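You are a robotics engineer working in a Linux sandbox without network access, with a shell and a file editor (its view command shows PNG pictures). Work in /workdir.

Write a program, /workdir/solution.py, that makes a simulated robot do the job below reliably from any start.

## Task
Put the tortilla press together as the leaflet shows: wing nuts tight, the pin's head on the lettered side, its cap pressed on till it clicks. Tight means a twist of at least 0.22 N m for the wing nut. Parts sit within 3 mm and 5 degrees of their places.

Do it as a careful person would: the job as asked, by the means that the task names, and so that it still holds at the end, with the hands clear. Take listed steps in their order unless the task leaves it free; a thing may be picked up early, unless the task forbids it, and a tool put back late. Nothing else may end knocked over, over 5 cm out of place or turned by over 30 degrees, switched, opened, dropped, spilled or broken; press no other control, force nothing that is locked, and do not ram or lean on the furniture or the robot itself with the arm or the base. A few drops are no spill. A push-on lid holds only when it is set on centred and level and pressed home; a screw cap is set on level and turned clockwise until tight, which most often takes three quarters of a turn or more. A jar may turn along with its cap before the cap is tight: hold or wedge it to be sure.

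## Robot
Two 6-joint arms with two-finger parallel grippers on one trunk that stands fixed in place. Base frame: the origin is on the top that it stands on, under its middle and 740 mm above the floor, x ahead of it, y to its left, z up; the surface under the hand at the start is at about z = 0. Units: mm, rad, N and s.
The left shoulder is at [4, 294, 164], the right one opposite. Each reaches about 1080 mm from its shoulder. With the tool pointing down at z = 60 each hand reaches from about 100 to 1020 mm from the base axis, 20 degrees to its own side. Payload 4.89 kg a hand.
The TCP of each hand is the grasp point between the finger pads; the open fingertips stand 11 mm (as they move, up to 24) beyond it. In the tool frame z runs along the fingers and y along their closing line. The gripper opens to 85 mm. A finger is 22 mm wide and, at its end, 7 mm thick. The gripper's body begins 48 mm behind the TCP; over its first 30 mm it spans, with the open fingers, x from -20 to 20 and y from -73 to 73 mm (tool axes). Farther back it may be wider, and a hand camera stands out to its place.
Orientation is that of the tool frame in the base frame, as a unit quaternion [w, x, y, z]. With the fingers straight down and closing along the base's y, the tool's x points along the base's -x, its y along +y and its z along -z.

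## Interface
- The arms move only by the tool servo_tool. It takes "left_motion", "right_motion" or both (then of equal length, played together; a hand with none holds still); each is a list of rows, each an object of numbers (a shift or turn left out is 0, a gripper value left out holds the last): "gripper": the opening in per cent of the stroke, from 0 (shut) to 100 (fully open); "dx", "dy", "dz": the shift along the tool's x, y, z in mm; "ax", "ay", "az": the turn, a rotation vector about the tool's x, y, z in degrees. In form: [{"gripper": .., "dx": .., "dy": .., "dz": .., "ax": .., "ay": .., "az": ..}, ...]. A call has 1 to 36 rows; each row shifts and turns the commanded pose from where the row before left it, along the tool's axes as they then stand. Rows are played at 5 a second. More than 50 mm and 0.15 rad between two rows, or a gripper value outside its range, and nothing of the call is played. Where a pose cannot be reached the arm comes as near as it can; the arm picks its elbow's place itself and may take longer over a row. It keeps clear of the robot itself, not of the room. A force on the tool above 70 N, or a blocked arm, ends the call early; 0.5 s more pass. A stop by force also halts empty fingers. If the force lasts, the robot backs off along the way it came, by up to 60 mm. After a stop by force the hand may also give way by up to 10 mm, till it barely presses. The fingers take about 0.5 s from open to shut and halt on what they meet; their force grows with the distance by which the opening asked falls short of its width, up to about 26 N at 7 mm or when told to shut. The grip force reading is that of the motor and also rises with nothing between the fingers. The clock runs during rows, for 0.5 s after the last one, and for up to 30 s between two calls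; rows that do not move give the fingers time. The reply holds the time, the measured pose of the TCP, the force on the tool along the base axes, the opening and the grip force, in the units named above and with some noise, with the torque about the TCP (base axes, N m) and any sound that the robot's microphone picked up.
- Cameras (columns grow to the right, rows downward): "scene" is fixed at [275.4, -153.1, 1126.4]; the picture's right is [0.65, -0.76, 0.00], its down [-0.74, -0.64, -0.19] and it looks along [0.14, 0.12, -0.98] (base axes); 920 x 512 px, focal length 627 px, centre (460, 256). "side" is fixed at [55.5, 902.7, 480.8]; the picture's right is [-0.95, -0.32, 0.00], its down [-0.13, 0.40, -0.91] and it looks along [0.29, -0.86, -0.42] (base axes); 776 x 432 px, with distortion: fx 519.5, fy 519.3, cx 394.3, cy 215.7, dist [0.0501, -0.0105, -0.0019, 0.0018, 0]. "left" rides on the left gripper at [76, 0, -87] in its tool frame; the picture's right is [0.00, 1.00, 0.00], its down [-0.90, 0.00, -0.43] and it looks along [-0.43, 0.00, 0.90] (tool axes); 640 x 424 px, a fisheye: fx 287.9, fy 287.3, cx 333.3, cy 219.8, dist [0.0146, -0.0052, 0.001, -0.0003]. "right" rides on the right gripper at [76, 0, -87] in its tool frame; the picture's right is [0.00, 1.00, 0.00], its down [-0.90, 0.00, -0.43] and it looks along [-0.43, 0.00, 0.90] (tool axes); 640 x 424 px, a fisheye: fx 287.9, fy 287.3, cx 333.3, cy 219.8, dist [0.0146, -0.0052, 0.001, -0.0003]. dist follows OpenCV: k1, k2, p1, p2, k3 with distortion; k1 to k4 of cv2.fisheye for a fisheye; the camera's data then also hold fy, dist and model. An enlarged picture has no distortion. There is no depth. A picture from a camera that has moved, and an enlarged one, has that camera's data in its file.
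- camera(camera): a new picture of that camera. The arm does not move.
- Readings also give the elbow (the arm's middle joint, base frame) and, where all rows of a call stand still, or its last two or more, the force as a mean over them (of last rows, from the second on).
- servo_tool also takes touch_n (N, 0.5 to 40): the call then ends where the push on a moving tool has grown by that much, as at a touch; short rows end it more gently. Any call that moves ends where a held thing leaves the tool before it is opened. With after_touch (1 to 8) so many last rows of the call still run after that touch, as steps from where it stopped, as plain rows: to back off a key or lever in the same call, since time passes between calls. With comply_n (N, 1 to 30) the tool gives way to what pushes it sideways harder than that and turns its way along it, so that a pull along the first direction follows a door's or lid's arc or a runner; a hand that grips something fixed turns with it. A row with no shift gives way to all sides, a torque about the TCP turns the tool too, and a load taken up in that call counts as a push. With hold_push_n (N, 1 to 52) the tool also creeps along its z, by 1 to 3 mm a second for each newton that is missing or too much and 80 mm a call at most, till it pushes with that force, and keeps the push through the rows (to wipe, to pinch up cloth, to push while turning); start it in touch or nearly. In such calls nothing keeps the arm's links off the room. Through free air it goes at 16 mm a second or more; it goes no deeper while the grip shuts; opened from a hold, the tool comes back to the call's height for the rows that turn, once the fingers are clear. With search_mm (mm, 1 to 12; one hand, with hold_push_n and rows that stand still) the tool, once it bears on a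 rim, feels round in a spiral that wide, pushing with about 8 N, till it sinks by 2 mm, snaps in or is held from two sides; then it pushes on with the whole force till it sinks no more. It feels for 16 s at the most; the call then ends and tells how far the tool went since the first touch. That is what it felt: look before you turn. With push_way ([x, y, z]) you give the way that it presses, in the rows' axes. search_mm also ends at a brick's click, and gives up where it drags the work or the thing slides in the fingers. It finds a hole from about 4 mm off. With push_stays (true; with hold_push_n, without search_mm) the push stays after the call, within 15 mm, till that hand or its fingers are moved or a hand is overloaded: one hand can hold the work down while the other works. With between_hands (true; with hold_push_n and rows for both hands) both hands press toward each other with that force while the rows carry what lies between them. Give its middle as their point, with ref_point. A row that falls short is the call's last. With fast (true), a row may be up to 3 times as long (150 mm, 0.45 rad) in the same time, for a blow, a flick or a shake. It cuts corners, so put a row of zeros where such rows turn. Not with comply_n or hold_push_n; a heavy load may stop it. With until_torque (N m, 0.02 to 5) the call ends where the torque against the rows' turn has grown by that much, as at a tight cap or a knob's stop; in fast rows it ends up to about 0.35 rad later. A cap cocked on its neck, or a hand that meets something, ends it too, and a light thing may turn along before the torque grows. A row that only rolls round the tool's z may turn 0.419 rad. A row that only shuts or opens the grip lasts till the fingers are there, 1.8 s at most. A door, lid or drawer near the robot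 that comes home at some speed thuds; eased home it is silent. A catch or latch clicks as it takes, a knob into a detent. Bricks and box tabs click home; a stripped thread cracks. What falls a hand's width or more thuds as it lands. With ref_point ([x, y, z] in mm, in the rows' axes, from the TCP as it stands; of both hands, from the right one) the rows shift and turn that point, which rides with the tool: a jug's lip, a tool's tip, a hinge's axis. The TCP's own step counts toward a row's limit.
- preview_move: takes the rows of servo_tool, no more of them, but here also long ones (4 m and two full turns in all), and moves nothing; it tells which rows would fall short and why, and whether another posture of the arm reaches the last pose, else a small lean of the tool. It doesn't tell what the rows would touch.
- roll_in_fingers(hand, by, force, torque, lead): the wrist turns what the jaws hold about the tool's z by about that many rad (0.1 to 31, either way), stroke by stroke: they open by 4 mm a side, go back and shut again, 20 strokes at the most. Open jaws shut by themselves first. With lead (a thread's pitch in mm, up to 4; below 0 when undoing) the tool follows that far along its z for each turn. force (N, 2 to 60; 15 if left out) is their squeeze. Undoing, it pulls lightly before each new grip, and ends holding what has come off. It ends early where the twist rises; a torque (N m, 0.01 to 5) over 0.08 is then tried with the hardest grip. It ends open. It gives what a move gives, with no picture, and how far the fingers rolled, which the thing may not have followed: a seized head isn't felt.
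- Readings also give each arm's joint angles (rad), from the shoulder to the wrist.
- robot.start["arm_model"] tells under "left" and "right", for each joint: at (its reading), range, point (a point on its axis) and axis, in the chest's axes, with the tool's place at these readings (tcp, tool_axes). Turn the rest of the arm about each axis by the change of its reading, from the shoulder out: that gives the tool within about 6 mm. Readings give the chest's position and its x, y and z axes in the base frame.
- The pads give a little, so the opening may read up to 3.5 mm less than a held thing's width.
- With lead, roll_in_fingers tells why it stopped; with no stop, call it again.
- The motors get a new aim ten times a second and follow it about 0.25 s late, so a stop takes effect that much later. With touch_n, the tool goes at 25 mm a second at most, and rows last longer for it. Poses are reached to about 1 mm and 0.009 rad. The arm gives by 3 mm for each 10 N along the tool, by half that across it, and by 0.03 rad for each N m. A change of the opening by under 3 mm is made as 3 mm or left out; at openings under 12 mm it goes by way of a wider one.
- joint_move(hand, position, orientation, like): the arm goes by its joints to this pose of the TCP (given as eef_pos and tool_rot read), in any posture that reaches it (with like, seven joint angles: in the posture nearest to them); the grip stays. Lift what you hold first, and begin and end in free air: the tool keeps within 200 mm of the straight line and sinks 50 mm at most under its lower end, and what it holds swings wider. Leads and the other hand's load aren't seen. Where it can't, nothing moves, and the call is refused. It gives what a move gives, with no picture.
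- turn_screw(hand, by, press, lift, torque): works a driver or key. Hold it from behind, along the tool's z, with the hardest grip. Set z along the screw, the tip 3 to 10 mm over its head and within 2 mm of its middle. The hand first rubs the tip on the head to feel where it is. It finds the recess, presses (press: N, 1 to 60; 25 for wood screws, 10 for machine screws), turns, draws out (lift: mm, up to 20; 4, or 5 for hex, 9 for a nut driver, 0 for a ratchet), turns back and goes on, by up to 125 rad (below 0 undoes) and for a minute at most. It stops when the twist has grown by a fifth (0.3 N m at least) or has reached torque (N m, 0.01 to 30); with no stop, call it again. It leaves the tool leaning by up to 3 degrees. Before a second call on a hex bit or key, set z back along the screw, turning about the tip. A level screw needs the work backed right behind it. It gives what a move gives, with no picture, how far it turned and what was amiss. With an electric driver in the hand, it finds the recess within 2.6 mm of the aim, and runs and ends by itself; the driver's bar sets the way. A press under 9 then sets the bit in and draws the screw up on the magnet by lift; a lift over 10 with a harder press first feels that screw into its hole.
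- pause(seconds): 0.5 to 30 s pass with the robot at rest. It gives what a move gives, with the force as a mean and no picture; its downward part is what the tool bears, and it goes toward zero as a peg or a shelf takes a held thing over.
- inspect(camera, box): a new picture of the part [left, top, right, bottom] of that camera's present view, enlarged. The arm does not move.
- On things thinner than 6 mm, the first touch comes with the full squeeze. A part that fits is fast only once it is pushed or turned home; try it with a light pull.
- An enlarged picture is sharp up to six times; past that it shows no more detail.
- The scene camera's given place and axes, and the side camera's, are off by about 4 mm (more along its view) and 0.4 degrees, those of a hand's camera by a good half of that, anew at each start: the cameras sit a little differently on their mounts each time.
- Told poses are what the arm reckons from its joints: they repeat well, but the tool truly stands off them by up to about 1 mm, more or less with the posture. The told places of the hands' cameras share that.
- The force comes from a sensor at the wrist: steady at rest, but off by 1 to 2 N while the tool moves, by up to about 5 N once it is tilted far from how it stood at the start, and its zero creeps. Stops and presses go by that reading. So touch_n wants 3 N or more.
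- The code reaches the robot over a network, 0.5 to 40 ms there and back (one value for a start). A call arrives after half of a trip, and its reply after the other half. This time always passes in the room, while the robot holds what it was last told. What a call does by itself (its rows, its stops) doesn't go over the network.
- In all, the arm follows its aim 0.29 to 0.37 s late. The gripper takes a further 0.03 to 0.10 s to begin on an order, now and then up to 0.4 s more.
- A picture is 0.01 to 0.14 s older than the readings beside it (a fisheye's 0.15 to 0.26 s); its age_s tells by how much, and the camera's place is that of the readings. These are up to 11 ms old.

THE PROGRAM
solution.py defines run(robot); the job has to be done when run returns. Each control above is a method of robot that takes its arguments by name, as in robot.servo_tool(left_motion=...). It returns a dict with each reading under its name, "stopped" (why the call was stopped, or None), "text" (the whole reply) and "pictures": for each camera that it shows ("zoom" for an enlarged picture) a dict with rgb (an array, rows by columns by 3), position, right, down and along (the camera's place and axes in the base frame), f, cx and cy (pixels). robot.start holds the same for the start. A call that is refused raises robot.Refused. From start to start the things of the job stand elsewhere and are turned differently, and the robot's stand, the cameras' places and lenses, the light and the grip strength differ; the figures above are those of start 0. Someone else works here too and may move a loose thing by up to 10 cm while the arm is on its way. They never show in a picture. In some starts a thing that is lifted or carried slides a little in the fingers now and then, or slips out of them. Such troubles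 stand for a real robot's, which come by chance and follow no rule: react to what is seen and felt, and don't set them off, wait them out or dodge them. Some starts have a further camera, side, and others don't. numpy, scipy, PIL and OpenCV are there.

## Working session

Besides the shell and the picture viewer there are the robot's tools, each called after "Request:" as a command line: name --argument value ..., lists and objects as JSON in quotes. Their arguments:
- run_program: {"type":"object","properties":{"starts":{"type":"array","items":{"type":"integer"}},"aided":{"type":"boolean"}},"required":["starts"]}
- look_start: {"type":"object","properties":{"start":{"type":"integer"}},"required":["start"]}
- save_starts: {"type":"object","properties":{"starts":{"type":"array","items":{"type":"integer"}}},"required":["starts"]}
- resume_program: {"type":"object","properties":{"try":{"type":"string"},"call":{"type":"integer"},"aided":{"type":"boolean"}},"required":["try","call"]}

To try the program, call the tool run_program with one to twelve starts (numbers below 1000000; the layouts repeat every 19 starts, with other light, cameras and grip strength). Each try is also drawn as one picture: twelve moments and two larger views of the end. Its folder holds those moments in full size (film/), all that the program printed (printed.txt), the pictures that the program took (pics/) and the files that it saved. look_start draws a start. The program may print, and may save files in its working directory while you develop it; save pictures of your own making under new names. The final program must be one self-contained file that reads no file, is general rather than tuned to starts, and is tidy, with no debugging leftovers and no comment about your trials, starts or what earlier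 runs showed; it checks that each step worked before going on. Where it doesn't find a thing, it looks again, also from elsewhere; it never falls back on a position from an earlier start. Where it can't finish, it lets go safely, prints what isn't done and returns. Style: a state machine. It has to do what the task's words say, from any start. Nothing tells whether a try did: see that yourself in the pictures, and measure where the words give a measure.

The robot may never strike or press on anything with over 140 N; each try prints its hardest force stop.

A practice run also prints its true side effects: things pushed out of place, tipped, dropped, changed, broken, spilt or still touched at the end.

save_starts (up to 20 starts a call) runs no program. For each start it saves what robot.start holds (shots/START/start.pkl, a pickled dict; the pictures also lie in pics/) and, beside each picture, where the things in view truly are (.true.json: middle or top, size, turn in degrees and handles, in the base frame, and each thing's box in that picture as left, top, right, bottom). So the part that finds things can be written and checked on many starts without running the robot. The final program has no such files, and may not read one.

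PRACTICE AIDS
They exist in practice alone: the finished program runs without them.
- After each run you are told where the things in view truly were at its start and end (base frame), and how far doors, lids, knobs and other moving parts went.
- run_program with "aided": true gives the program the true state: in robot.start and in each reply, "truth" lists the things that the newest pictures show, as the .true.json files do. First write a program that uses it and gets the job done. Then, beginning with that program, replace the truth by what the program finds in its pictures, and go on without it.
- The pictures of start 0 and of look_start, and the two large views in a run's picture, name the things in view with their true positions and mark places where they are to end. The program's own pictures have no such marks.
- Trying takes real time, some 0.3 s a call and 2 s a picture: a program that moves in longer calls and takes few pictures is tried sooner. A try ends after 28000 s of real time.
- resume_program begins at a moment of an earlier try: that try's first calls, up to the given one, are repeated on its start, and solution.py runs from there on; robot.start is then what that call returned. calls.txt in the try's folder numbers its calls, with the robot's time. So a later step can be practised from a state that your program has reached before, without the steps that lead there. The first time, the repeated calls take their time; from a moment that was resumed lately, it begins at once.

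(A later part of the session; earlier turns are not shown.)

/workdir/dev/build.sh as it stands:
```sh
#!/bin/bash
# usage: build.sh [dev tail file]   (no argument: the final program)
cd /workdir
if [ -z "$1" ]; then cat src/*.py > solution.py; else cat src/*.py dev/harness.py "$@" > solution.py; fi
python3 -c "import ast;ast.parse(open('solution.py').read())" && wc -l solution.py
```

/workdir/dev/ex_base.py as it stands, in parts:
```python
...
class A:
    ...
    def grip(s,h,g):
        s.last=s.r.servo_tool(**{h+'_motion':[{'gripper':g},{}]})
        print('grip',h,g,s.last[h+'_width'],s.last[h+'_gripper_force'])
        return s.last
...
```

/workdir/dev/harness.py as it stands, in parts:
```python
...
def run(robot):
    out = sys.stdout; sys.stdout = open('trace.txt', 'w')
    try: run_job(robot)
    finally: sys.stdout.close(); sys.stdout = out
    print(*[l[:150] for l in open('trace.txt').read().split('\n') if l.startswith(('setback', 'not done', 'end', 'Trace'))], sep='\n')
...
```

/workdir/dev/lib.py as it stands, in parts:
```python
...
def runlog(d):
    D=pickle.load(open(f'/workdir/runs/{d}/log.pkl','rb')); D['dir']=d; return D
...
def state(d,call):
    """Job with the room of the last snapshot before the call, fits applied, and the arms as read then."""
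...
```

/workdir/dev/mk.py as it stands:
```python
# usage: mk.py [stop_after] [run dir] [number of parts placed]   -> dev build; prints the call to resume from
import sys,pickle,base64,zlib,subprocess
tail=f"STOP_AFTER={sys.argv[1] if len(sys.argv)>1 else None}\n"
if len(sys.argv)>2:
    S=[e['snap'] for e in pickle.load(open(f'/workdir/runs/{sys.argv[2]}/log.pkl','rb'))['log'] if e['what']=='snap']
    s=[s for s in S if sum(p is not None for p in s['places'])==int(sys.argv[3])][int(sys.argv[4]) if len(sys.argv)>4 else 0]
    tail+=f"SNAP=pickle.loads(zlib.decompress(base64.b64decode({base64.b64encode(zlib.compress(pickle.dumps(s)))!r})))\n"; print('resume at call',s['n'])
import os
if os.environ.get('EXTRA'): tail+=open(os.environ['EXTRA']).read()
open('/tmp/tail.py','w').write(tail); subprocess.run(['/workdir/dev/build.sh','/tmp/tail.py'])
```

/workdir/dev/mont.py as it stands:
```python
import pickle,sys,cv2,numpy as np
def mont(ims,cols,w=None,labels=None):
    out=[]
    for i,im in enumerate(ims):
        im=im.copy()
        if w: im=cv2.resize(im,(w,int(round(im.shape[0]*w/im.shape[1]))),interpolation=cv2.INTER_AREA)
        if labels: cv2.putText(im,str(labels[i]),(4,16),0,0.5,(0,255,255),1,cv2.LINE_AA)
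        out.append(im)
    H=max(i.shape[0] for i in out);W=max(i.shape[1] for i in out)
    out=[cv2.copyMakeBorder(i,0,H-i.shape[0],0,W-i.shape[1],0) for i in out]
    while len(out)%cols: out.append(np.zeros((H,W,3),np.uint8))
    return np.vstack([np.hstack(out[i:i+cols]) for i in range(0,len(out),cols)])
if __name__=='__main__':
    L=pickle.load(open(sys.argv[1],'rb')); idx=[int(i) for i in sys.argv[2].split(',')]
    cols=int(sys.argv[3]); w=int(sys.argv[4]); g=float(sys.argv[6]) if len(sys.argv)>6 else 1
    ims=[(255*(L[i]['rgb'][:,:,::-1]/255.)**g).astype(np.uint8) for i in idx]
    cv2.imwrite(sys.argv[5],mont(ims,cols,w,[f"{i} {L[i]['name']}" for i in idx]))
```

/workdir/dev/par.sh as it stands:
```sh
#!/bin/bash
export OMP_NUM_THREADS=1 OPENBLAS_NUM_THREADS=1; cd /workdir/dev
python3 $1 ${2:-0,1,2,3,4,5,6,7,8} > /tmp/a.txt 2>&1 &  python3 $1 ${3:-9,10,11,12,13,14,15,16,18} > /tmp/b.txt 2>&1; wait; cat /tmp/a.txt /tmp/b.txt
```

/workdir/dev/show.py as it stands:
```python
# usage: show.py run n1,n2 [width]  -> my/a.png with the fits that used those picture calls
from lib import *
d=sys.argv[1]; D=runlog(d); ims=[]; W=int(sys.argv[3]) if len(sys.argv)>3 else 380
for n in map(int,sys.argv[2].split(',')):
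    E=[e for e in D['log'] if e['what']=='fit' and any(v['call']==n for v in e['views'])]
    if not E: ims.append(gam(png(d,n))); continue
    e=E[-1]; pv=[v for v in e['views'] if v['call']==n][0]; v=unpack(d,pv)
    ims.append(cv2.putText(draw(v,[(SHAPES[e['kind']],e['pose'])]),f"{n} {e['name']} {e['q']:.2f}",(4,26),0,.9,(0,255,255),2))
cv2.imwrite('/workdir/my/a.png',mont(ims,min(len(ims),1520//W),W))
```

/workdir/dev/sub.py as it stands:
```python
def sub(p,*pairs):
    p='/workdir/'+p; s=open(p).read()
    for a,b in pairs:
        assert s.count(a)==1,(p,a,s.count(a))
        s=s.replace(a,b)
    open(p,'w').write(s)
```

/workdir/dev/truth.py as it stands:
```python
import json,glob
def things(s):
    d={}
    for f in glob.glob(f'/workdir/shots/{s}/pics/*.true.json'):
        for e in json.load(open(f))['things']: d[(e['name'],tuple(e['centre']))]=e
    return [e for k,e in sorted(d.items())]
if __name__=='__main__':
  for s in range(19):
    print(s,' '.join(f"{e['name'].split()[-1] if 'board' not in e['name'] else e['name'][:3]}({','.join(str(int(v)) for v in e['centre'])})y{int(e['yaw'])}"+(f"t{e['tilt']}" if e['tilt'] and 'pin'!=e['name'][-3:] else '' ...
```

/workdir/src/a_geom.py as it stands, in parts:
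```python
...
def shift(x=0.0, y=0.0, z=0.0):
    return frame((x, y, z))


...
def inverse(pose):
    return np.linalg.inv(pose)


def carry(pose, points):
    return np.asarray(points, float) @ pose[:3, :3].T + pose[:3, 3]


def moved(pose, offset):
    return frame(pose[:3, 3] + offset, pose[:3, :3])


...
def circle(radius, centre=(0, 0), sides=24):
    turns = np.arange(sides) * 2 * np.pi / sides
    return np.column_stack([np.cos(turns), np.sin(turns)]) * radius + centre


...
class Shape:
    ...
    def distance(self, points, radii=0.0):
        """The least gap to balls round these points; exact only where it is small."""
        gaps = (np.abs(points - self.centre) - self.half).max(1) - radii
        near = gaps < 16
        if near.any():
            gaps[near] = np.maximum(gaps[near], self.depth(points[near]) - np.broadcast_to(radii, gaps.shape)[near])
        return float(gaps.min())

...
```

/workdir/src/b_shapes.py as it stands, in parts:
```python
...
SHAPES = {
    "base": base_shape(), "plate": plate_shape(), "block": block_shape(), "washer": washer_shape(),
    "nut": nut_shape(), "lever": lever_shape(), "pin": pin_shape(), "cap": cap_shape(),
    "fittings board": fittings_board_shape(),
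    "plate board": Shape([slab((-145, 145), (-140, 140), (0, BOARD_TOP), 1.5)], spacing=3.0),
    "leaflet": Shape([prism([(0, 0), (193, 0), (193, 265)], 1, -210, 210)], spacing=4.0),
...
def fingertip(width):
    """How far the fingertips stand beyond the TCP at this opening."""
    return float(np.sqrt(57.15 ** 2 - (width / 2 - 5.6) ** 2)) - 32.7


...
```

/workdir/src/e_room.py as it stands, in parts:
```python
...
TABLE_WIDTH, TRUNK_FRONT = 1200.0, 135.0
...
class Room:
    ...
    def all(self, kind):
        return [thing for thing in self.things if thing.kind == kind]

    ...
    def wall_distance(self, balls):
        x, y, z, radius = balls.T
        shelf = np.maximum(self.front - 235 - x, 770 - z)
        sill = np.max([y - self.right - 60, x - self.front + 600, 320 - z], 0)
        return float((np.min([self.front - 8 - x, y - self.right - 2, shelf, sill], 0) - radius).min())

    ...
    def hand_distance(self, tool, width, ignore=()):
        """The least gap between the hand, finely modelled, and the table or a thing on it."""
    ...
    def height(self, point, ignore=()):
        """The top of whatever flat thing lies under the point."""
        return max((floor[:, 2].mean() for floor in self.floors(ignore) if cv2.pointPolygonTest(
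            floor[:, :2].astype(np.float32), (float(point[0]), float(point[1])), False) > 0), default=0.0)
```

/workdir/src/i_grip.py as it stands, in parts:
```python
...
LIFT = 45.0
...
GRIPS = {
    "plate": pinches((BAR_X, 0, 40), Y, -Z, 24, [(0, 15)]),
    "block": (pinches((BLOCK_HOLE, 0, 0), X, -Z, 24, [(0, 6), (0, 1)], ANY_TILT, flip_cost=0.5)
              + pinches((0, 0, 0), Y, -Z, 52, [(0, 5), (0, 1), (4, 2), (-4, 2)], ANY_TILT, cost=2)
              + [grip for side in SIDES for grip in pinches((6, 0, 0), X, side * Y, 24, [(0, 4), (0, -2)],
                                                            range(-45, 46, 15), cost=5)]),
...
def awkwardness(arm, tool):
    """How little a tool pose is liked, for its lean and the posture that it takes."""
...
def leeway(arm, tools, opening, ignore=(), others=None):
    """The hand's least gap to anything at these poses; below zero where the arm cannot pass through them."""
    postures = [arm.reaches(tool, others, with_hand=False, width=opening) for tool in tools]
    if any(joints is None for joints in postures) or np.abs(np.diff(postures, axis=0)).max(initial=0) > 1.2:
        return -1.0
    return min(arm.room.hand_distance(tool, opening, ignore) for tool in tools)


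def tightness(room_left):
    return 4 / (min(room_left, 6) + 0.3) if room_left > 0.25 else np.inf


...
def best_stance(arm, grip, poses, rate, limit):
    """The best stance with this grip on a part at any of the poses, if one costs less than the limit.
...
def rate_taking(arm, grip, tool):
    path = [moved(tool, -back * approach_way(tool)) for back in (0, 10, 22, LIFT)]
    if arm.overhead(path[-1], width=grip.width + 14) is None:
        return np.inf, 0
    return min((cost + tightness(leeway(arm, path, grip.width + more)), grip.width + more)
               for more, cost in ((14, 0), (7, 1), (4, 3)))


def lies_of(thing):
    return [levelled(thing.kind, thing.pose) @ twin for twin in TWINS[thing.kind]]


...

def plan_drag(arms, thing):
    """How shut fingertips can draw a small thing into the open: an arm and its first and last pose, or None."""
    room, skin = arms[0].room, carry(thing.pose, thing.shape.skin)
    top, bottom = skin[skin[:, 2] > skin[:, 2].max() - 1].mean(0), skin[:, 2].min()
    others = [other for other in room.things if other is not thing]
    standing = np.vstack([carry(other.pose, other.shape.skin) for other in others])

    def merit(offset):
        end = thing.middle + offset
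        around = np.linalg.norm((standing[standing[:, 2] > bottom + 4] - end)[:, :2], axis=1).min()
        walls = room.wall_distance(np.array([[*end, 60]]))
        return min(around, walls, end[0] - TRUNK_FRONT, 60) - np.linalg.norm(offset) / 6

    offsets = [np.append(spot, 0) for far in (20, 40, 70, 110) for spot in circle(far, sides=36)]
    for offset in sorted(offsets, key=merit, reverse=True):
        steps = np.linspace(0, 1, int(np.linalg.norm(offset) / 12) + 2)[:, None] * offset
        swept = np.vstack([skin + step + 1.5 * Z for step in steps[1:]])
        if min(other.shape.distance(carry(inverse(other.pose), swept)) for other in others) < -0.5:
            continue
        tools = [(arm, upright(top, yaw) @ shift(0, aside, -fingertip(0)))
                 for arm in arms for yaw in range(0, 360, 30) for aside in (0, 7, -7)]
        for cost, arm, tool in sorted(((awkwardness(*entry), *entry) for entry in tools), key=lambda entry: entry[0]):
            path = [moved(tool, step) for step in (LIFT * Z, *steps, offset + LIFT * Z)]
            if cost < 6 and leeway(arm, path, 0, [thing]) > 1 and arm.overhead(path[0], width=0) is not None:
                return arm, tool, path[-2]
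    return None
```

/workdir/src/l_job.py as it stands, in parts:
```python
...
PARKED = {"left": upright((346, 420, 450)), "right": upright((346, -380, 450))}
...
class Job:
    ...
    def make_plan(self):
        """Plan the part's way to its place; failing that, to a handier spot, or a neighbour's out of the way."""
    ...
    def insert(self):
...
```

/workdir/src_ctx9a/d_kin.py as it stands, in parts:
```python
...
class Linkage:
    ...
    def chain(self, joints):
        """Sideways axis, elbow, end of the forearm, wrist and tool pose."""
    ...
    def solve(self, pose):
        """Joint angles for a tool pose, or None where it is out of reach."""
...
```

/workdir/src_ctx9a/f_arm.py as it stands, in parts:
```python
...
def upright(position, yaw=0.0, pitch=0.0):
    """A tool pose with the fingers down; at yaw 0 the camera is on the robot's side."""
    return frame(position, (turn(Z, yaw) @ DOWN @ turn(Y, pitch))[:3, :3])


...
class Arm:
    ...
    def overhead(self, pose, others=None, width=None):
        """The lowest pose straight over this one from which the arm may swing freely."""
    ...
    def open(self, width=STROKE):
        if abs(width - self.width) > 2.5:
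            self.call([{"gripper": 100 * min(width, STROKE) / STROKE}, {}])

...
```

```bash
cd /workdir; cat runs/045_start1044/trace.txt | cut -c1-200 | head -90
```

```text
choose call 249 t=417 cpu=1 mem=102 
inspect call 249 t=417 cpu=1 mem=102 washer on the lettered side
   grounded washer -0.1
   examine washer q=0.96 moved [-1.1  0.6  1.   3.3 -1.5 -0.9] pics [252, 254] 
verify washer on the lettered side 92.5 0.0 [-46.02 -64.73 -47.38]
make_plan call 254 t=426 cpu=1 mem=172 
   plan left staging=True w14 g0.0 take 2.8/9deg/o28 put 0.7/0deg
pick call 255 t=432 cpu=101 mem=172 
   confirm nut q=0.75 moved [-0.8  0.4 -0.1  0.2 -0.  -1.2] pics [258] 
   [264] row 18 (left hand): the force on the tool changed by as muc 
   measure_hold nut q=0.77 moved [ 0.   0.1  0.  -0.2  0.5  0.3] pics [267] 
stage call 267 t=486 cpu=102 mem=172 
   [269] row 20 (left hand): the force on the tool changed by as muc 
choose call 272 t=500 cpu=102 mem=172 
inspect call 272 t=500 cpu=102 mem=172 washer on the lettered side
   grounded washer -0.6
   examine washer q=0.96 moved [ 0.2  0.2  0.6  0.1 -1.9 -0. ] pics [275, 277] 
verify washer on the lettered side 92.4 0.0 [-46.18 -64.52 -47.38]
make_plan call 277 t=510 cpu=102 mem=175 
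draw_out call 278 t=517 cpu=190 mem=175 
   [281] row 12 (right hand): the force on the tool changed by as mu 
choose call 284 t=563 cpu=190 mem=175 
inspect call 284 t=563 cpu=190 mem=175 washer on the lettered side
   grounded washer 0.5
   examine washer q=0.96 moved [ 11.1   1.8  -0.5   0.8  -0.4 -43.2] pics [287, 289] 
verify washer on the lettered side 115.4 0.0 [-48.55 -93.34 -47.36]
make_plan call 289 t=571 cpu=191 mem=175 
draw_out call 290 t=577 cpu=267 mem=175 
   [293] row 13 (right hand): the force on the tool changed by as mu 
choose call 296 t=622 cpu=267 mem=175 
inspect call 296 t=622 cpu=267 mem=175 washer on the lettered side
   grounded washer 0.4
   examine washer q=0.94 moved [ 7.1  1.6 -0.4  0.1  0.   0.1] pics [299, 301] 
verify washer on the lettered side 125.2 0.0 [ -46.91 -105.94  -47.36]
make_plan call 301 t=629 cpu=268 mem=175 
draw_out call 302 t=634 cpu=343 mem=175 
   [305] row 12 (right hand): the force on the tool changed by as mu 
choose call 308 t=679 cpu=343 mem=175 
inspect call 308 t=679 cpu=343 mem=175 washer on the lettered side
   grounded washer 0.2
   examine washer q=0.95 moved [  5.9   1.   -0.2   0.4   0.2 -87.8] pics [311, 313] 
verify washer on the lettered side 137.7 0.0 [ -48.16 -119.98  -47.35]
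make_plan call 313 t=686 cpu=343 mem=176 
draw_out call 314 t=690 cpu=410 mem=176 
   [317] row 13 (right hand): the force on the tool changed by as mu 
choose call 320 t=736 cpu=410 mem=176 
inspect call 320 t=736 cpu=410 mem=176 washer on the lettered side
   grounded washer 0.1
   examine washer q=0.95 moved [ -5.7   0.9  -0.1  -0.1  -0.2 -44. ] pics [323, 325] 
verify washer on the lettered side 125.7 0.0 [ -48.82 -105.68  -47.36]
make_plan call 325 t=743 cpu=410 mem=176 
draw_out call 326 t=750 cpu=479 mem=176 
   [329] row 12 (right hand): the force on the tool changed by as mu 
choose call 332 t=795 cpu=479 mem=176 
inspect call 332 t=795 cpu=479 mem=176 washer on the lettered side
   grounded washer 0.0
   examine washer q=0.94 moved [  2.8   1.   -0.    0.5   0.1 -88.5] pics [335, 337] 
verify washer on the lettered side 139.5 0.0 [ -46.67 -122.61  -47.35]
make_plan call 337 t=801 cpu=480 mem=176 
draw_out call 338 t=806 cpu=544 mem=176 
   [341] row 12 (left hand): the force on the tool changed by as muc 
choose call 344 t=851 cpu=544 mem=176 
inspect call 344 t=851 cpu=544 mem=176 washer on the lettered side
   grounded washer -0.3
   examine washer q=0.95 moved [ -6.6  -0.3   0.3  -0.4  -0.6 -43.7] pics [347, 349] 
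verify washer on the lettered side 127.6 0.0 [ -46.12 -109.2   -47.35]
make_plan call 349 t=863 cpu=545 mem=176 
draw_out call 350 t=869 cpu=614 mem=176 
   [353] row 14 (right hand): the force on the tool changed by as mu 
choose call 356 t=915 cpu=614 mem=176 
inspect call 356 t=915 cpu=614 mem=176 washer on the lettered side
   grounded washer 0.5
   examine washer q=0.96 moved [ 7.4  0.6 -0.5  1.6 -0.6 42.6] pics [359, 361] 
verify washer on the lettered side 138.9 0.0 [ -47.01 -121.77  -47.35]
make_plan call 361 t=920 cpu=615 mem=177 
draw_out call 362 t=924 cpu=632 mem=177 
setback: no way to take the washer
recover call 362 t=924 cpu=632 mem=177 
survey call 362 t=924 cpu=632 mem=177 
    base [397, 60, 55]; plate board [399, 388, 5]; fittings board [378, -240, 11]; leaflet [631, 56, 132]; lever [217, 163, 12]; pin [390, -305, 21]; nut [496, 349, 20]; nut [210, -152, 10]; cap [463,
choose call 373 t=954 cpu=633 mem=279 
inspect call 373 t=954 cpu=633 mem=279 washer on the lettered side
   grounded washer 0.3
   examine washer q=0.94 moved [-0.9  0.1  2.5 -2.   0.5 89. ] pics [376, 378] 
verify washer on the lettered side 139.1 0.0 [ -47.22 -121.93  -47.35]
make_plan call 378 t=963 cpu=634 mem=279 
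draw_out call 379 t=968 cpu=651 mem=279 
setback: no way to take the washer
recover call 379 t=968 cpu=651 mem=279 
survey call 379 t=968 cpu=651 mem=279 
```

```bash
cd /workdir/dev; cat > t55.py <<'E'
from lib import *
d='045_start1044'
D=runlog(d)
for c in D['calls']:
    if c[1]=='inspect' and c[3].get('truth') and c[0] in (254,277,289,301,313,325,337,349,361):
        print(c[0],[(e['centre']) for e in c[3]['truth'] if 'washer' in e['name']])
for c in D['calls']:
    if 279<=c[0]<=284: print(c[0],c[1],c[3].get('right_eef_pos'),c[3].get('right_wrist_force'),len(c[2].get('right_motion',[])))
S=[e['snap'] for e in D['log'] if e['what']=='snap']
print([(k,carry(p,SHAPES[k].centre).round().tolist()) for k,p,e in S[-1]['things']], S[-1]['walls'])
E
python3 t55.py; python3 show.py 045_start1044 254,289,367,365 600
```

```text
254 [[455.0, -72.0, 49.0], [278.0, -30.0, 1.0]]
277 [[455.0, -72.0, 49.0], [278.0, -30.0, 1.0]]
289 [[455.0, -72.0, 49.0], [249.0, -28.0, 1.0]]
301 [[455.0, -72.0, 49.0], [236.0, -30.0, 1.0]]
313 [[455.0, -72.0, 49.0], [222.0, -29.0, 1.0]]
325 [[455.0, -72.0, 49.0], [237.0, -28.0, 1.0]]
349 [[455.0, -72.0, 49.0], [233.0, -31.0, 1.0]]
279 servo_tool [343.9, -381.5, 449.6] [0.3, -0.1, -0.5] 3
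280 servo_tool [274.2, -25.0, 40.2] [0.0, -0.1, 0.0] 19
281 servo_tool [274.2, -24.8, 25.9] [0.1, 0.0, 0.2] 13
282 servo_tool [274.2, -24.8, 25.9] [0.1, -0.5, 0.1] 4
283 servo_tool [234.5, -24.8, 25.7] [1.3, -0.2, 3.1] 16
284 servo_tool [234.4, -24.8, 68.8] [-0.1, -0.7, -1.0] 7
[('base', [397.0, 60.0, 55.0]), ('plate', [397.0, 51.0, 51.0]), ('plate board', [399.0, 388.0, 5.0]), ('fittings board', [378.0, -240.0, 11.0]), ('leaflet', [631.0, 56.0, 132.0]), ('lever', [217.0, 163.0, 12.0]), ('block', [455.0, -60.0, 35.0]), ('washer', [455.0, -73.0, 48.0]), ('block', [344.0, -62.0, 36.0]), ('pin', [390.0, -305.0, 21.0]), ('nut', [496.0, 349.0, 20.0]), ('nut', [210.0, -152.0, 10.0]), ('cap', [463.0, -385.0, 4.0]), ('washer', [221.0, -30.0, 1.0])] (748.0, -584.0)Traceback (most recent call last):
  File "/workdir/dev/show.py", line 6, in <module>
    if not E: ims.append(gam(png(d,n))); continue
                             ~~~^^^^^
  File "/workdir/dev/lib.py", line 29, in png
    return np.ascontiguousarray(cv2.imread(pngs(d)[call])[:,:,::-1])
                                           ~~~~~~~^^^^^^
KeyError: 367
```

```bash
cd /workdir/dev; cat > t56.py <<'E'
from lib import *
d='045_start1044'
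job=state(d,361); room=job.room
th=[t for t in room.all('washer') if t not in job.placed][0]
for a in job.arms:
    a.joints=a.linkage.solve(PARKED[a.name]); a.pose=PARKED[a.name]
xs=[(160,200,240,280),(330,400,470,540)][int(sys.argv[1])]
for x in xs:
  row=[]
  for y in range(-160,41,40):
    th.pose=shift(x,y,room.height((x,y),[th])+1); t0=time.time()
    best=[]
    for arm in job.arms:
        c=min((s.cost for g in GRIPS['washer'][2:6] if (s:=best_stance(arm,g,lies_of(th)[:24],rate_taking,60))),default=99); best.append(round(c))
    row.append(f'{y}:{best[0]}/{best[1]}({time.time()-t0:.0f}s)')
  print(x,*row,flush=True)
E
./par.sh t56.py 0 1; cat ../src/f_arm.py | sed -n 95,281p
```

```text
160 -160:99/6(2s) -120:7/6(2s) -80:6/6(2s) -40:6/7(2s) 0:6/8(2s) 40:10/12(2s)
200 -160:99/99(2s) -120:99/6(2s) -80:99/7(2s) -40:6/7(2s) 0:99/99(2s) 40:99/99(2s)
240 -160:7/6(2s) -120:6/6(2s) -80:6/7(2s) -40:99/99(2s) 0:99/99(2s) 40:99/99(2s)
280 -160:6/6(2s) -120:99/99(3s) -80:99/99(3s) -40:99/99(3s) 0:99/99(2s) 40:99/99(2s)
330 -160:6/6(2s) -120:99/99(3s) -80:99/99(3s) -40:99/99(3s) 0:5/6(3s) 40:99/99(3s)
400 -160:99/7(2s) -120:99/99(3s) -80:7/8(3s) -40:7/7(3s) 0:7/8(3s) 40:99/99(3s)
470 -160:99/6(2s) -120:99/99(2s) -80:99/99(2s) -40:99/99(3s) 0:9/10(3s) 40:99/99(3s)
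540 -160:99/99(2s) -120:99/99(2s) -80:99/99(2s) -40:99/99(2s) 0:99/99(2s) 40:99/99(2s)
            elbows.append(beads(capsules[2:4]))
            links.append(beads(capsules[2:]))
            hands.append(hand)
        whole = np.vstack(links + hands)
        things = self.room.thing_distance(whole if with_hand else np.vstack(links), [self.load])
        partner = min(separation(whole, others), separation(np.vstack(elbows), others) - ELBOW_BERTH)
        return np.array([own, partner, self.room.wall_distance(whole), things]) - self.margins

    def reaches(self, pose, others=None, with_hand=True, width=None):
        """The joint angles for a pose that leaves room enough, else None."""
        joints = self.linkage.solve(pose)
        if joints is not None and self.clearance([joints], others, with_hand, width).min() >= 0:
            return joints
        return None

    def free_near(self, pose):
        """The pose itself, or the nearest one beside it that leaves room enough."""
        offsets = [np.zeros(3)] + [far * side * axis for far in (20, 50, 90) for axis in (X, Y, Z) for side in SIDES]
        return next((near for near in (moved(pose, offset) for offset in offsets) if self.reaches(near) is not None), pose)

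    def overhead(self, pose, others=None, width=None):
        """The lowest pose straight over this one from which the arm may swing freely."""
        least = None
        for above in (moved(pose, rise * Z) for rise in range(0, 241, 20)):
            joints = self.linkage.solve(above)
            if joints is None:
                break
            room_left = self.clearance([joints], others, width=width)
            if room_left.min() >= 0:
                return above
            least = np.minimum(room_left[:3], 0) - 1 if least is None else least
            if (room_left[:3] < least).any():
                break
        return None

    # Finding a way

    def postures_between(self, start, end, fineness):
        count = max(1, int(np.ceil(effort(start, end) * fineness)))
        return [start + (end - start) * (k + 1) / count for k in range(count)]

    def waypoints(self, ends):
        """Postures to try on a way: over its ends, beside them, then all over the room."""
        for offset in [rise * Z for rise in (70, 150, 260)] + [(*aside, 10) for aside in circle(110, sides=6)]:
            for joints in ends:
                yield moved(self.linkage.chain(joints)[-1], offset)
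        chance = np.random.default_rng(0)
        for _ in range(300):
            yield upright(chance.uniform((230, -450, 170), (560, 450, 460)), chance.uniform(-180, 180))

    def route(self, start, goal):
        """The corners of a short free way through joint space, or None."""
        least = np.minimum(0, self.clearance([start]) - 1)
        nodes, free = [start, goal], {}
        spare = (joints for joints in map(self.reaches, self.waypoints([start, goal])) if joints is not None)
        for extra in (0, 6, 15, 15, 25):
            nodes += islice(spare, extra)
            costs = np.array([[effort(a, b) + 0.3 for b in nodes] for a in nodes])
            while True:
                for (a, b), clear in free.items():
                    costs[a, b] = costs[b, a] = costs[a, b] * clear
                before = dijkstra(costs, indices=1, return_predecessors=True)[1]
                if before[0] < 0:
                    break
                way = [0]
                while way[-1] != 1:
                    way.append(before[way[-1]])
                for a, b in zip(way, way[1:]):
                    if (a, b) not in free:
                        steps = self.postures_between(nodes[a], nodes[b], 14)
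                        free[a, b] = all((self.clearance(some) >= least).all() for some in (steps[::-5], steps))
                    if not free[a, b]:
                        break
                else:
                    return [nodes[k] for k in way]
        return None

    def sweep(self, corners):
        """Tool poses, a row apart, along a way through joint space."""
        poses = [self.linkage.chain(corners[0])[-1]]
        for start, end in zip(corners, corners[1:]):
            fine = [self.linkage.chain(joints)[-1] for joints in self.postures_between(start, end, 30)]
            for pose, after in zip(fine, fine[1:]):
                distance, degrees = gap(poses[-1], after)
                if distance > FREE_STRIDE or degrees > ROW_TURN:
                    poses.append(pose)
            poses.append(fine[-1])
        return poses[1:]

    def way_between(self, start, joints, goal):
        """Tool poses that rise out of the clutter, swing over and sink to the goal; None where there is no way."""
        leave, enter = self.overhead(start), self.overhead(goal)
        leave, joints = (start, joints) if leave is None else (leave, self.linkage.solve(leave))
        corners = None if enter is None else self.route(joints, self.linkage.solve(enter))
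        if corners is None:
            return None
        poses = between(start, leave, 25) if gap(start, leave)[0] > 1 else []
        poses += self.sweep(corners)[:-1] + [enter]
        return poses + (between(enter, goal, 25) if gap(enter, goal)[0] > 1 else [])

    # Moving

    def call(self, rows, partner_rows=None, **options):
        if partner_rows:
            options[f"{self.partner.name}_motion"] = partner_rows
        reply = self.robot.servo_tool(**{f"{self.name}_motion": rows}, **options)
        for arm in (self, self.partner):
            arm.note(reply)
        if self.load and self.width < min(1.0, self.held_width - 0.8):
            lost, self.load = self.load, None
            self.room.things.remove(lost)
            raise Mishap(f"the {lost.kind} slipped out of the fingers")
        return reply

    def follow(self, poses):
        """Go through poses that lie a row apart."""
        steps = [step for start, end in zip([self.pose] + poses, poses) for step in between(start, end, 49.5, 8.5)]
        rows = rows_through(self.pose, steps) + [{}] * 3
        for first in range(0, len(rows), ROW_LIMIT):
            reply = self.call(rows[first:first + ROW_LIMIT])
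            if reply["stopped"]:
                raise Trouble(f"the {self.name} arm was stopped: {reply['stopped']}")
        if gap(self.pose, poses[-1])[0] > 9:
            raise Trouble(f"the {self.name} arm fell short")

    def glide(self, pose, stride=NEAR_STRIDE):
        self.follow(between(self.pose, pose, stride))

    def feel(self, offset, force, stride=1.5):
        """Shift by the offset, but stop at a touch of this force. Tells whether there was one."""
        rows = rows_through(self.pose, between(self.pose, moved(self.pose, offset), stride)) + [{}]
        return any(self.call(rows[first:first + ROW_LIMIT], touch_n=force)["stopped"]
                   for first in range(0, len(rows), ROW_LIMIT))

    def settle(self, pose, spot, way, tolerance=0.35):
        """Bring a spot of the tool closely in line with where the pose has it, coming along the way.

        The joints stick on small steps, so each correction backs off first.
        """
        self.glide(pose)
        for _ in range(6):
            miss = carry(pose, spot) - carry(self.pose, spot)
            across = miss - (miss @ way) * way
            if np.linalg.norm(across) < tolerance:
                return
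            aim = moved(self.pose, 0.75 * miss)
            aside = moved(aim, -3 * unit(across) - 5 * way)
            self.follow([aside, aside, moved(aim, -4 * way), aim])

    def travel(self, goal):
        poses = self.way_between(self.pose, self.joints, goal)
        if poses is None:
            self.margins = MARGINS - CONCESSION
            poses, self.margins = self.way_between(self.pose, self.joints, goal), MARGINS
        if poses is None:
            raise Trouble(f"no free way for the {self.name} arm")
        self.follow(poses)

    def open(self, width=STROKE):
        if abs(width - self.width) > 2.5:
            self.call([{"gripper": 100 * min(width, STROKE) / STROKE}, {}])

    def shut(self, stops=()):
        """Shut the fingers, by way of these openings."""
        self.call([row for width in (*stops, 0) for row in ({"gripper": 100 * width / STROKE}, {})] + [{}])

    # Taking pictures

    def eye(self, tool=None):
        return (self.pose if tool is None else tool) @ self.mount

    def picture(self, box):
        picture = self.robot.inspect(camera=self.name, box=[int(edge) for edge in box])["pictures"]["zoom"]
        own, other = (arm.linkage.capsules(arm.joints)[0] for arm in (self, self.partner))
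        view = View(picture, self.eye(), [(None, jaws(round(self.width))[0], self.pose)],
                    np.vstack([MAST, own[:4], other]))
        view.mind(self.room.things)
        return view

    def zoom(self, point, size):
        """An enlarged picture of what lies within the size (mm) round the point."""
        lens = self.robot.start["pictures"][self.name]
        sight = carry(inverse(self.eye()), point)
        limits = np.array(lens["rgb"].shape[1::-1])
        half = np.clip(lens["f"] * np.arctan(size / 2 / np.linalg.norm(sight)), 54, 150)
        middle = np.clip(fisheye_pixels(lens, sight), half, limits - half)
        return self.picture(np.r_[middle - half, middle + half])
```

```bash
cd /workdir/dev; cat > t57.py <<'E'
from lib import *
import cProfile,pstats
d='045_start1044'
job=state(d,301); room=job.room
th=job.thing=[t for t in room.all('washer') if t not in job.placed][0]
for a in job.arms:
    a.joints=a.linkage.solve(PARKED[a.name]); a.pose=PARKED[a.name]
job.park=lambda a:None
cProfile.run('r=job.make_plan()','/tmp/p'); print(r.__name__); pstats.Stats('/tmp/p').sort_stats('cumtime').print_stats(22)
E
OMP_NUM_THREADS=1 python3 t57.py | cut -c1-130 | grep -v '^$'; sed -n 60,95p ../src/f_arm.py
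```

```text
draw_out
Thu Dec 24 21:31:48 2026    /tmp/p
         135087762 function calls (134736258 primitive calls) in 104.687 seconds
   Ordered by: cumulative time
   List reduced from 230 to 22 due to restriction <22>
   ncalls  tottime  percall  cumtime  percall filename:lineno(function)
        1    0.000    0.000  104.687  104.687 {built-in method builtins.exec}
        1    0.000    0.000  104.687  104.687 <string>:1(<module>)
        1    0.000    0.000  104.687  104.687 all:2312(make_plan)
        4    0.001    0.000  104.519   26.130 all:1559(plan_move)
      176    0.033    0.000  102.559    0.583 all:1515(best_stance)
     3912    0.040    0.000  101.951    0.026 all:1532(rate_taking)
396754/45250    0.108    0.000   85.933    0.002 {built-in method builtins.min}
    13408    0.024    0.000   83.947    0.006 all:1536(<genexpr>)
    10056    0.062    0.000   83.919    0.008 all:1492(leeway)
        1    0.000    0.000   79.027   79.027 all:1638(plan_rest)
        3    0.000    0.000   78.874   26.291 all:1644(plan_to)
    51864    0.765    0.000   72.017    0.001 all:852(clearance)
    40224    0.106    0.000   60.895    0.002 all:869(reaches)
   103728    2.244    0.000   29.339    0.000 all:659(capsules)
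   952168    7.706    0.000   25.598    0.000 all:192(distance)
    32400    0.020    0.000   22.872    0.001 all:1497(<genexpr>)
    25920    0.910    0.000   22.852    0.001 all:738(hand_distance)
    51996    0.326    0.000   21.370    0.000 all:734(thing_distance)
   727812    1.501    0.000   20.926    0.000 all:711(distance)
   103728    3.060    0.000   17.981    0.000 all:617(chain)
     3912    0.057    0.000   17.733    0.005 all:881(overhead)
        self.force = np.array(reply.get(f"{self.name}_mean force", reply[f"{self.name}_wrist_force"]))
        self.torque = np.array(reply[f"{self.name}_wrist_torque"])
        self.clicked |= any(sound in str(reply.get("heard")) for sound in ("snap", "click"))
        if self.load:
            self.load.pose = self.pose @ self.hold

    def tare(self):
        """Keep what the wrist reads while the hand touches nothing."""
        self.idle_force = self.force

    # The room that a posture leaves

    def hand(self, tool, width=None):
        """Balls round the hand and what it holds."""
        balls = hand_balls(round(self.width if width is None else width))
        if self.load:
            balls = np.vstack([balls, carry_balls(self.hold, self.load.shape.balls)])
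        return carry_balls(tool, balls)

    def body(self, joints=None):
        """Capsules round the whole arm."""
        capsules, tool = self.linkage.capsules(self.joints if joints is None else joints)
        capsules[2:4, 6] += ELBOW_BERTH
        hand = self.hand(tool)
        return np.vstack([capsules, np.column_stack([hand[:, :3], hand[:, :3] + 0.01, hand[:, 3]])])

    def clearance(self, postures, others=None, with_hand=True, width=None):
        """The room beyond each of the margins at these joint angles. Others are the partner's capsules."""
        others = np.vstack([MAST, self.partner.body() if others is None else others])
        elbows, links, hands, own = [], [], [], np.inf
        for joints in postures:
            capsules, tool = self.linkage.capsules(joints)
            hand = self.hand(tool, width)
            own = min(own, separation(np.vstack([beads(capsules[5:]), hand]), capsules[:3]),
                      separation(hand, capsules[4:6]) + 12)
            elbows.append(beads(capsules[2:4]))
```

```bash
cd /workdir; cat > /tmp/e.py <<'E'
import sys; sys.path.insert(0,'/workdir/dev')
from sub import sub
sub('src/i_grip.py',('''    if arm.overhead(path[-1], width=grip.width + 14) is None:
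        return np.inf, 0
    return min((cost + tightness(leeway(arm, path, grip.width + more)), grip.width + more)
               for more, cost in ((14, 0), (7, 1), (4, 3)))
''','''    openings = [(cost, grip.width + more) for cost, more in ((0, 14), (1, 7), (3, 4))
                if arm.room.hand_distance(tool, grip.width + more) > 0]
    if not openings or arm.overhead(path[-1], width=grip.width + 14) is None:
        return np.inf, 0
    return min((cost + tightness(leeway(arm, path, opening)), opening) for cost, opening in openings)
'''))
s=open('/workdir/src/i_grip.py').read()
s=s[:s.index('def plan_drag(')]+'''# ---------------------------------------------------------------- drawing a small thing out of a corner

DRAG_LEG = 45.0


def ways_out(arms, thing):
    """The directions in which the thing can slide freely, first those that lead to where it can be taken."""
    room, skin = arms[0].room, carry(thing.pose, thing.shape.skin)
    others = [other for other in room.things if other is not thing]
    standing = np.vstack([carry(other.pose, other.shape.skin) for other in others])
    standing = standing[standing[:, 2] > skin[:, 2].min() + 4, :2]

    def merit(offset):
        end = thing.middle + offset
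        around = min(np.linalg.norm(standing - end[:2], axis=1).min(), room.wall_distance(np.array([[*end, 60]])))
        return min(around, end[0] - TRUNK_FRONT + 20, 90) - np.linalg.norm(offset) / 6

    def free(offset):
        swept = np.vstack([skin + step + 1.5 * Z for step in np.linspace(0, offset, 13)[1:]])
        return min(other.shape.distance(carry(inverse(other.pose), swept)) for other in others) > -0.5

    def takeable(offset):
        lies = [moved(lie, offset) for lie in lies_of(thing)]
        return any(best_stance(arm, grip, lies, rate_taking, 60) for arm, grip in product(arms, GRIPS[thing.kind]))

    offsets = [np.append(spot, 0) for far in (DRAG_LEG, 80, 120, 160) for spot in circle(far, sides=36)]
    offsets = list(filter(free, sorted(offsets, key=merit, reverse=True)))
    return map(unit, chain(filter(takeable, offsets[:12]), offsets))


def plan_drag(arms, thing):
    """How shut fingertips can draw a small thing one leg into the open: an arm and its first and last pose, or None."""
    skin = carry(thing.pose, thing.shape.skin)
    top = skin[skin[:, 2] > skin[:, 2].max() - 1].mean(0)
    tools = [(arm, upright(top, yaw) @ shift(0, aside, -fingertip(0)))
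             for arm in arms for yaw in range(0, 360, 30) for aside in (0, 7, -7)]
    tools = [(arm, tool) for arm, tool in sorted(tools, key=lambda entry: awkwardness(*entry))
             if awkwardness(arm, tool) < 6 and leeway(arm, [tool], 0, [thing]) > 1
             and arm.overhead(moved(tool, LIFT * Z), width=0) is not None]
    for way in ways_out(arms, thing) if tools else []:
        for arm, tool in tools:
            steps = [LIFT * Z, *np.linspace(0, DRAG_LEG * way, 5), DRAG_LEG * way + LIFT * Z]
            if leeway(arm, [moved(tool, step) for step in steps], 0, [thing]) > 1:
                return arm, tool, moved(tool, DRAG_LEG * way)
    return None
'''
open('/workdir/src/i_grip.py','w').write(s)
E
python3 /tmp/e.py; cd dev; cat > t57.py <<'E'
from lib import *
for d,n,kind in [[('045_start1044',277,'washer'),('045_start1044',301,'washer'),('045_start1044',361,'washer')],[('043_start1026',208,'washer'),('038_start1031',158,'block'),('038_start1029',140,'block')]][int(sys.argv[1])]:
    job=state(d,n); room=job.room
    th=job.thing
    for a in job.arms:
        a.joints=a.linkage.solve(PARKED[a.name]); a.pose=PARKED[a.name]
    job.park=lambda a:None
    t0=time.time(); r=job.make_plan(); t1=time.time(); w=plan_drag(job.arms,th)
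    print(d,n,th.kind,th.middle,r.__name__,f'{t1-t0:.0f}s',w and (w[0].name,(w[2]-w[1])[:3,3]),f'{time.time()-t1:.0f}s',flush=True)
E
./par.sh t57.py 0 1
```

```text
045_start1044 277 washer [278.05 -30.05   1.61] draw_out 19s ('right', array([-42.29, -15.39,   0.  ])) 1s
045_start1044 301 washer [236.63 -30.15   0.6 ] draw_out 14s ('right', array([-38.97, -22.5 ,   0.  ])) 1s
045_start1044 361 washer [220.8  -30.37   0.51] draw_out 14s ('left', array([-28.93, -34.47,   0.  ])) 33s
043_start1026 208 washer [ 444.7  -115.36    1.37] draw_out 23s ('right', array([-45.,   0.,   0.])) 39s
038_start1031 158 block [ 312.4  -129.01   18.41] pick 5s ('right', array([-44.32,   7.81,   0.  ])) 1s
038_start1029 140 block [ 520.02 -449.57   11.75] pick 5s ('right', array([45.,  0.,  0.])) 1s
```

```bash
cd /workdir; python3 dev/mk.py 5 038_start1044 4 1
```

```text
2658 solution.py
resume at call 249
```

Request:
resume_program --try "038_start1044" --call 249 --aided true

```text
start 1044: the program ran to its end; ended at 659 s after 82 calls; force stops 0; side effects: none; picture: runs/046_start1044/film.png
truly, at the start (base frame, mm): press base middle [395.0, 61.0, 56.0], turned -88.0 degrees; top plate middle [429.0, 413.0, 38.0], turned -6.0 degrees; press lever middle [214.0, 162.0, 12.0], turned -92.0 degrees; lever pin middle [390.0, -305.0, 21.0], turned -90.0 degrees; bearing block middle [230.0, -216.0, 12.0], turned 91.0 degrees; washer middle [398.0, -180.0, 19.0], turned 0.0 degrees; bearing block middle [496.0, -256.0, 22.0], turned 14.0 degrees; washer middle [398.0, -240.0, 19.0], turned 0.0 degrees; pin cap middle [460.0, -383.0, 9.0], turned 177.0 degrees; wing nut middle [244.0, -88.0, 10.0], turned 83.0 degrees; wing nut middle [210.0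, -152.0, 10.0], turned 103.0 degrees; press leaflet middle [627.0, 56.0, 133.0], turned -92.0 degrees; fittings board middle [378.0, -240.0, 11.0], turned -90.0 degrees
truly, at the end (base frame, mm): press base middle [395.0, 61.0, 56.0], turned -88.0 degrees; top plate middle [396.0, 51.0, 52.0], turned -88.0 degrees; press lever middle [214.0, 162.0, 12.0], turned -92.0 degrees; lever pin middle [389.0, -305.0, 21.0], turned -90.0 degrees; bearing block middle [343.0, -62.0, 36.0], turned -88.0 degrees; washer middle [455.0, -72.0, 49.0], turned 37.0 degrees; bearing block middle [454.0, -59.0, 36.0], turned -88.0 degrees; washer middle [343.0, -74.0, 49.0], turned -45.0 degrees; pin cap middle [460.0, -383.0, 9.0], turned 177.0 degrees; wing nut middle [493.0, 349.0, 20.0], turned -179.0 degrees; wing nut middle [210.0, -152.0, 10.0], turned 103.0 degrees; fittings board middle [378.0, -240.0, 11.0], turned -90.0 degrees; press leaflet middle [627.0, 56.0, 133.0], turned -92.0 degrees
end t 658.9 calls 331
```

```bash
cd /workdir; cat runs/046_start1044/trace.txt | grep -v grounded | cut -c1-150 | head -70; python3 dev/mk.py 3 038_start1031 2 1
```

```text
choose call 249 t=417 cpu=1 mem=102 
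inspect call 249 t=417 cpu=1 mem=102 washer on the lettered side
   examine washer q=0.97 moved [-1.2  0.6  0.6  4.3 -1.1  0.3] pics [252, 254] 
verify washer on the lettered side 92.5 0.0 [-45.99 -64.82 -47.38]
make_plan call 254 t=426 cpu=1 mem=172 
   plan left staging=True w14 g0.0 take 2.8/9deg/o28 put 0.7/0deg
pick call 255 t=432 cpu=29 mem=172 
   confirm nut q=0.78 moved [-1.   0.4 -0.2  0.2 -0.  -1.4] pics [258] 
   [261] row 19 (left hand): the force on the tool changed by as muc 
   measure_hold nut q=0.78 moved [ 0.3  0.1  0.  -0.1  0.4  0.7] pics [264] 
stage call 264 t=477 cpu=29 mem=172 
   [266] row 19 (left hand): the force on the tool changed by as muc 
choose call 269 t=492 cpu=29 mem=172 
inspect call 269 t=492 cpu=29 mem=172 washer on the lettered side
   examine washer q=0.97 moved [-0.   0.2  0.4  0.3 -1.7 -0.4] pics [272, 274] 
verify washer on the lettered side 92.6 0.0 [-46.21 -64.84 -47.38]
make_plan call 274 t=502 cpu=30 mem=175 
draw_out call 275 t=509 cpu=51 mem=175 
   [278] row 13 (right hand): the force on the tool changed by as mu 
choose call 281 t=547 cpu=52 mem=175 
inspect call 281 t=547 cpu=52 mem=175 washer on the lettered side
   examine washer q=0.96 moved [   5.9    3.3   -0.5    1.1    0.1 -131.3] pics [284, 286] 
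verify washer on the lettered side 117.3 0.0 [ -34.89 -101.5   -47.37]
make_plan call 286 t=553 cpu=53 mem=175 
draw_out call 287 t=558 cpu=69 mem=175 
   [290] row 13 (right hand): the force on the tool changed by as mu 
choose call 293 t=593 cpu=72 mem=175 
inspect call 293 t=593 cpu=72 mem=175 washer on the lettered side
   examine washer q=0.95 moved [ 7.   1.7  0.  -0.2 -0.2 -0.4] pics [296, 298] 
verify washer on the lettered side 149.7 0.0 [ -29.51 -138.94  -47.35]
make_plan call 298 t=598 cpu=72 mem=175 
   plan left staging=False w20 g2.7 take 5.8/62deg/o34 put 3.9/62deg
sight_place call 299 t=603 cpu=76 mem=175 
   locate_base base q=0.84 moved [ 0.2  0.3  0.4  0.   0.  -0. ] pics [302, 304] 
pick call 304 t=614 cpu=76 mem=175 
   confirm washer q=0.94 moved [ 0.1 -0.2 -0.  -0.  -0.  -0.3] pics [307] 
   [312] row 18 (left hand): the force on the tool changed by as muc 
   measure_hold washer q=0.94 moved [ 0.9 -0.3  1.2  0.3  1.9 -0.1] pics [315] 
align call 315 t=634 cpu=77 mem=193 
   measure_hold washer q=0.92 moved [ 0.  -0.1 -0.1 -0.2  0.3  0. ] pics [317] 
   locate_base base q=0.84 moved [ 0.  -0.   0.1  0.   0.   0.4] pics [302, 304, 318] 
insert call 318 t=637 cpu=77 mem=196 
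   [323] row 12 (left hand): the force on the tool changed by as muc 
short 1.0
let_go call 324 t=649 cpu=77 mem=196 
verify call 326 t=653 cpu=77 mem=196 
   locate_base base q=0.90 moved [-0.1 -0.  -0.4  0.  -0.   0.2] pics [329, 331] 
   best_fit washer q=0.95 moved [ 0.4 -0.3  0.4  0.1  0.5  0.2] pics [329, 331] 
verify washer on the lettered side 0.6 0.5 [-0.48  0.02  0.41]
tick_off call 331 t=659 cpu=78 mem=196 
end t 658.9 calls 331
2658 solution.py
resume at call 141
```

Request:
resume_program --try "038_start1031" --call 141 --aided true

```text
start 1031: the program ran to its end; ended at 399 s after 86 calls; force stops 0; side effects: none; picture: runs/047_start1031/film.png
truly, at the start (base frame, mm): press base middle [363.0, 63.0, 56.0], turned -90.0 degrees; top plate middle [427.0, 376.0, 38.0], turned -89.0 degrees; press lever middle [277.0, 374.0, 22.0], turned -89.0 degrees; lever pin middle [393.0, -314.0, 21.0], turned -86.0 degrees; bearing block middle [478.0, -368.0, 18.0], turned -45.0 degrees; washer middle [393.0, -189.0, 19.0], turned 4.0 degrees; bearing block middle [520.0, -246.0, 12.0], turned 72.0 degrees; washer middle [397.0, -249.0, 19.0], turned 4.0 degrees; pin cap middle [462.0, -169.0, 19.0], turned 106.0 degrees; wing nut middle [188.0, -71.0, 10.0], turned 106.0 degrees; wing nut middle [237.0, -166.0, 12.0], turned 16.0 degrees; press leaflet middle [626.0, 52.0, 133.0], turned -90.0 degrees; plate board middle [387.0, 375.0, 5.0], turned -89.0 degrees; fittings board middle [377.0, -250.0, 11.0], turned -86.0 degrees
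truly, at the end (base frame, mm): press base middle [363.0, 63.0, 56.0], turned -90.0 degrees; top plate middle [363.0, 53.0, 52.0], turned -90.0 degrees; press lever middle [277.0, 374.0, 22.0], turned -89.0 degrees; lever pin middle [393.0, -314.0, 21.0], turned -86.0 degrees; bearing block middle [420.0, -58.0, 36.0], turned -89.0 degrees; washer middle [393.0, -189.0, 19.0], turned 4.0 degrees; bearing block middle [307.0, -58.0, 36.0], turned -89.0 degrees; washer middle [397.0, -248.0, 19.0], turned 4.0 degrees; pin cap middle [437.0, -207.0, 19.0], turned 98.0 degrees; wing nut middle [188.0, -71.0, 10.0], turned 106.0 degrees; wing nut middle [237.0, -166.0, 12.0], turned 16.0 degrees; fittings board middle [377.0, -250.0, 11.0], turned -86.0 degrees; press leaflet middle [626.0, 52.0, 133.0], turned -90.0 degrees
setback: the block was not found
end t 399.3 calls 227
```

```bash
cd /workdir; cat runs/047_start1031/trace.txt | grep -v grounded | cut -c1-150 | head -70
```

```text
choose call 141 t=231 cpu=1 mem=102 
setback: the block was not found
recover call 141 t=231 cpu=1 mem=102 
survey call 141 t=231 cpu=1 mem=102 
    base [363, 63, 56]; plate board [387, 376, 5]; fittings board [378, -251, 11]; leaflet [630, 27, 133]; lever [278, 374, 22]; washer [394, -189, 19
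choose call 152 t=244 cpu=3 mem=269 
inspect call 152 t=244 cpu=3 mem=269 bearing block on the lettered side
   examine block q=0.96 moved [ 0.6 -1.   1.5 -0.1  0.6  2.1] pics [155, 157] 
verify bearing block on the lettered side 72.9 163.5 [ 70.51   3.63 -18.06]
make_plan call 157 t=253 cpu=5 mem=269 
   plan left staging=True w24 g5.0 take 1.4/15deg/o38 put 0.9/0deg
pick call 158 t=259 cpu=9 mem=269 
   confirm block q=0.97 moved [ 0.5 -0.1  0.1  0.  -0.2 -0.1] pics [161] 
   measure_hold block q=0.90 moved [0.  0.1 0.1 0.  0.4 0.2] pics [170] 
stage call 170 t=286 cpu=9 mem=269 
   [172] row 20 (left hand): the force on the tool changed by as muc 
choose call 175 t=303 cpu=10 mem=269 
inspect call 175 t=303 cpu=10 mem=269 bearing block on the lettered side
   examine block q=0.93 moved [-0.2  0.1  0.1 -0.  -0.1 -0.3] pics [178, 180] 
verify bearing block on the lettered side 557.9 93.3 [-532.4   166.21  -14.14]
make_plan call 180 t=308 cpu=11 mem=269 
   plan left staging=True w52 g3.9 take 3.3/60deg/o66 put 1.4/30deg
pick call 181 t=314 cpu=12 mem=269 
   confirm block q=0.95 moved [-0.   0.   0.3 -0.   0.   0. ] pics [184] 
   measure_hold block q=0.96 moved [-0.2 -0.2 -0.3 -0.3  0.1  0.3] pics [189] 
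stage call 189 t=328 cpu=13 mem=269 
   [191] row 19 (left hand): the force on the tool changed by as muc 
choose call 194 t=342 cpu=13 mem=269 
inspect call 194 t=342 cpu=13 mem=269 bearing block on the lettered side
   examine block q=0.98 moved [-0.3  0.5 -0.1  0.5 -0.2 -0.1] pics [197, 199] 
verify bearing block on the lettered side 416.5 0.4 [-381.83  165.84  -14.42]
make_plan call 199 t=347 cpu=15 mem=269 
   plan left staging=False w24 g0.5 take 0.9/0deg/o38 put 1.3/0deg
sight_place call 200 t=352 cpu=15 mem=269 
   locate_base base q=0.90 moved [ 0.1 -0.7 -0.6 -0.  -0.  -0. ] pics [202, 204] 
pick call 204 t=359 cpu=15 mem=269 
   confirm block q=0.98 moved [ 0.5 -0.1 -0.1 -0.  -0.   0.2] pics [207] 
   measure_hold block q=0.97 moved [-0.1 -0.  -0.3 -0.2  0.1  0.4] pics [213] 
align call 213 t=375 cpu=15 mem=269 
   measure_hold block q=0.95 moved [ 0.1  0.  -0.2 -0.   0.  -0.1] pics [215] 
   locate_base base q=0.90 moved [-0.  -0.   0.   0.   0.   0.1] pics [202, 204, 216] 
insert call 216 t=379 cpu=16 mem=269 
short -0.4
let_go call 220 t=391 cpu=16 mem=269 
verify call 222 t=395 cpu=16 mem=269 
   locate_base base q=0.82 moved [-0.1  0.1  0.3  0.   0.   0.2] pics [225, 227] 
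   best_fit block q=0.95 moved [-0.5 -0.2 -0.3  0.   0.2  0. ] pics [225, 227] 
verify bearing block on the lettered side 0.6 0.3 [-0.53 -0.15 -0.27]
tick_off call 227 t=399 cpu=16 mem=269 
end t 399.3 calls 227
```

```bash
cd /workdir; cp -r src src_ctx10a; python3 - <<'E'
import re
s=open('dev/inj2.py').read()
i=s.index('TABLE = '); j=s.index('_m = ')
s=s[:i]+'''TABLE = {0: [(7,.95),(4,.7)], 3: [(1,.8),(5,.95)], 4: [(0,.7),(3,.9)], 6: [(2,.92),(8,.9)], 8: [(6,.8),(9,.9)], 10: [(7,.8),(3,.3)],
         11: [(1,.6),(6,.95)], 13: [(7,.9),(5,.7)], 14: [(8,.7),(4,.93)], 17: [(0,.97),(9,.6)]}
'''+s[j:]
open('dev/inj2.py','w').write(s)
E
EXTRA=dev/inj2.py python3 dev/mk.py None
```

```text
2679 solution.py
```

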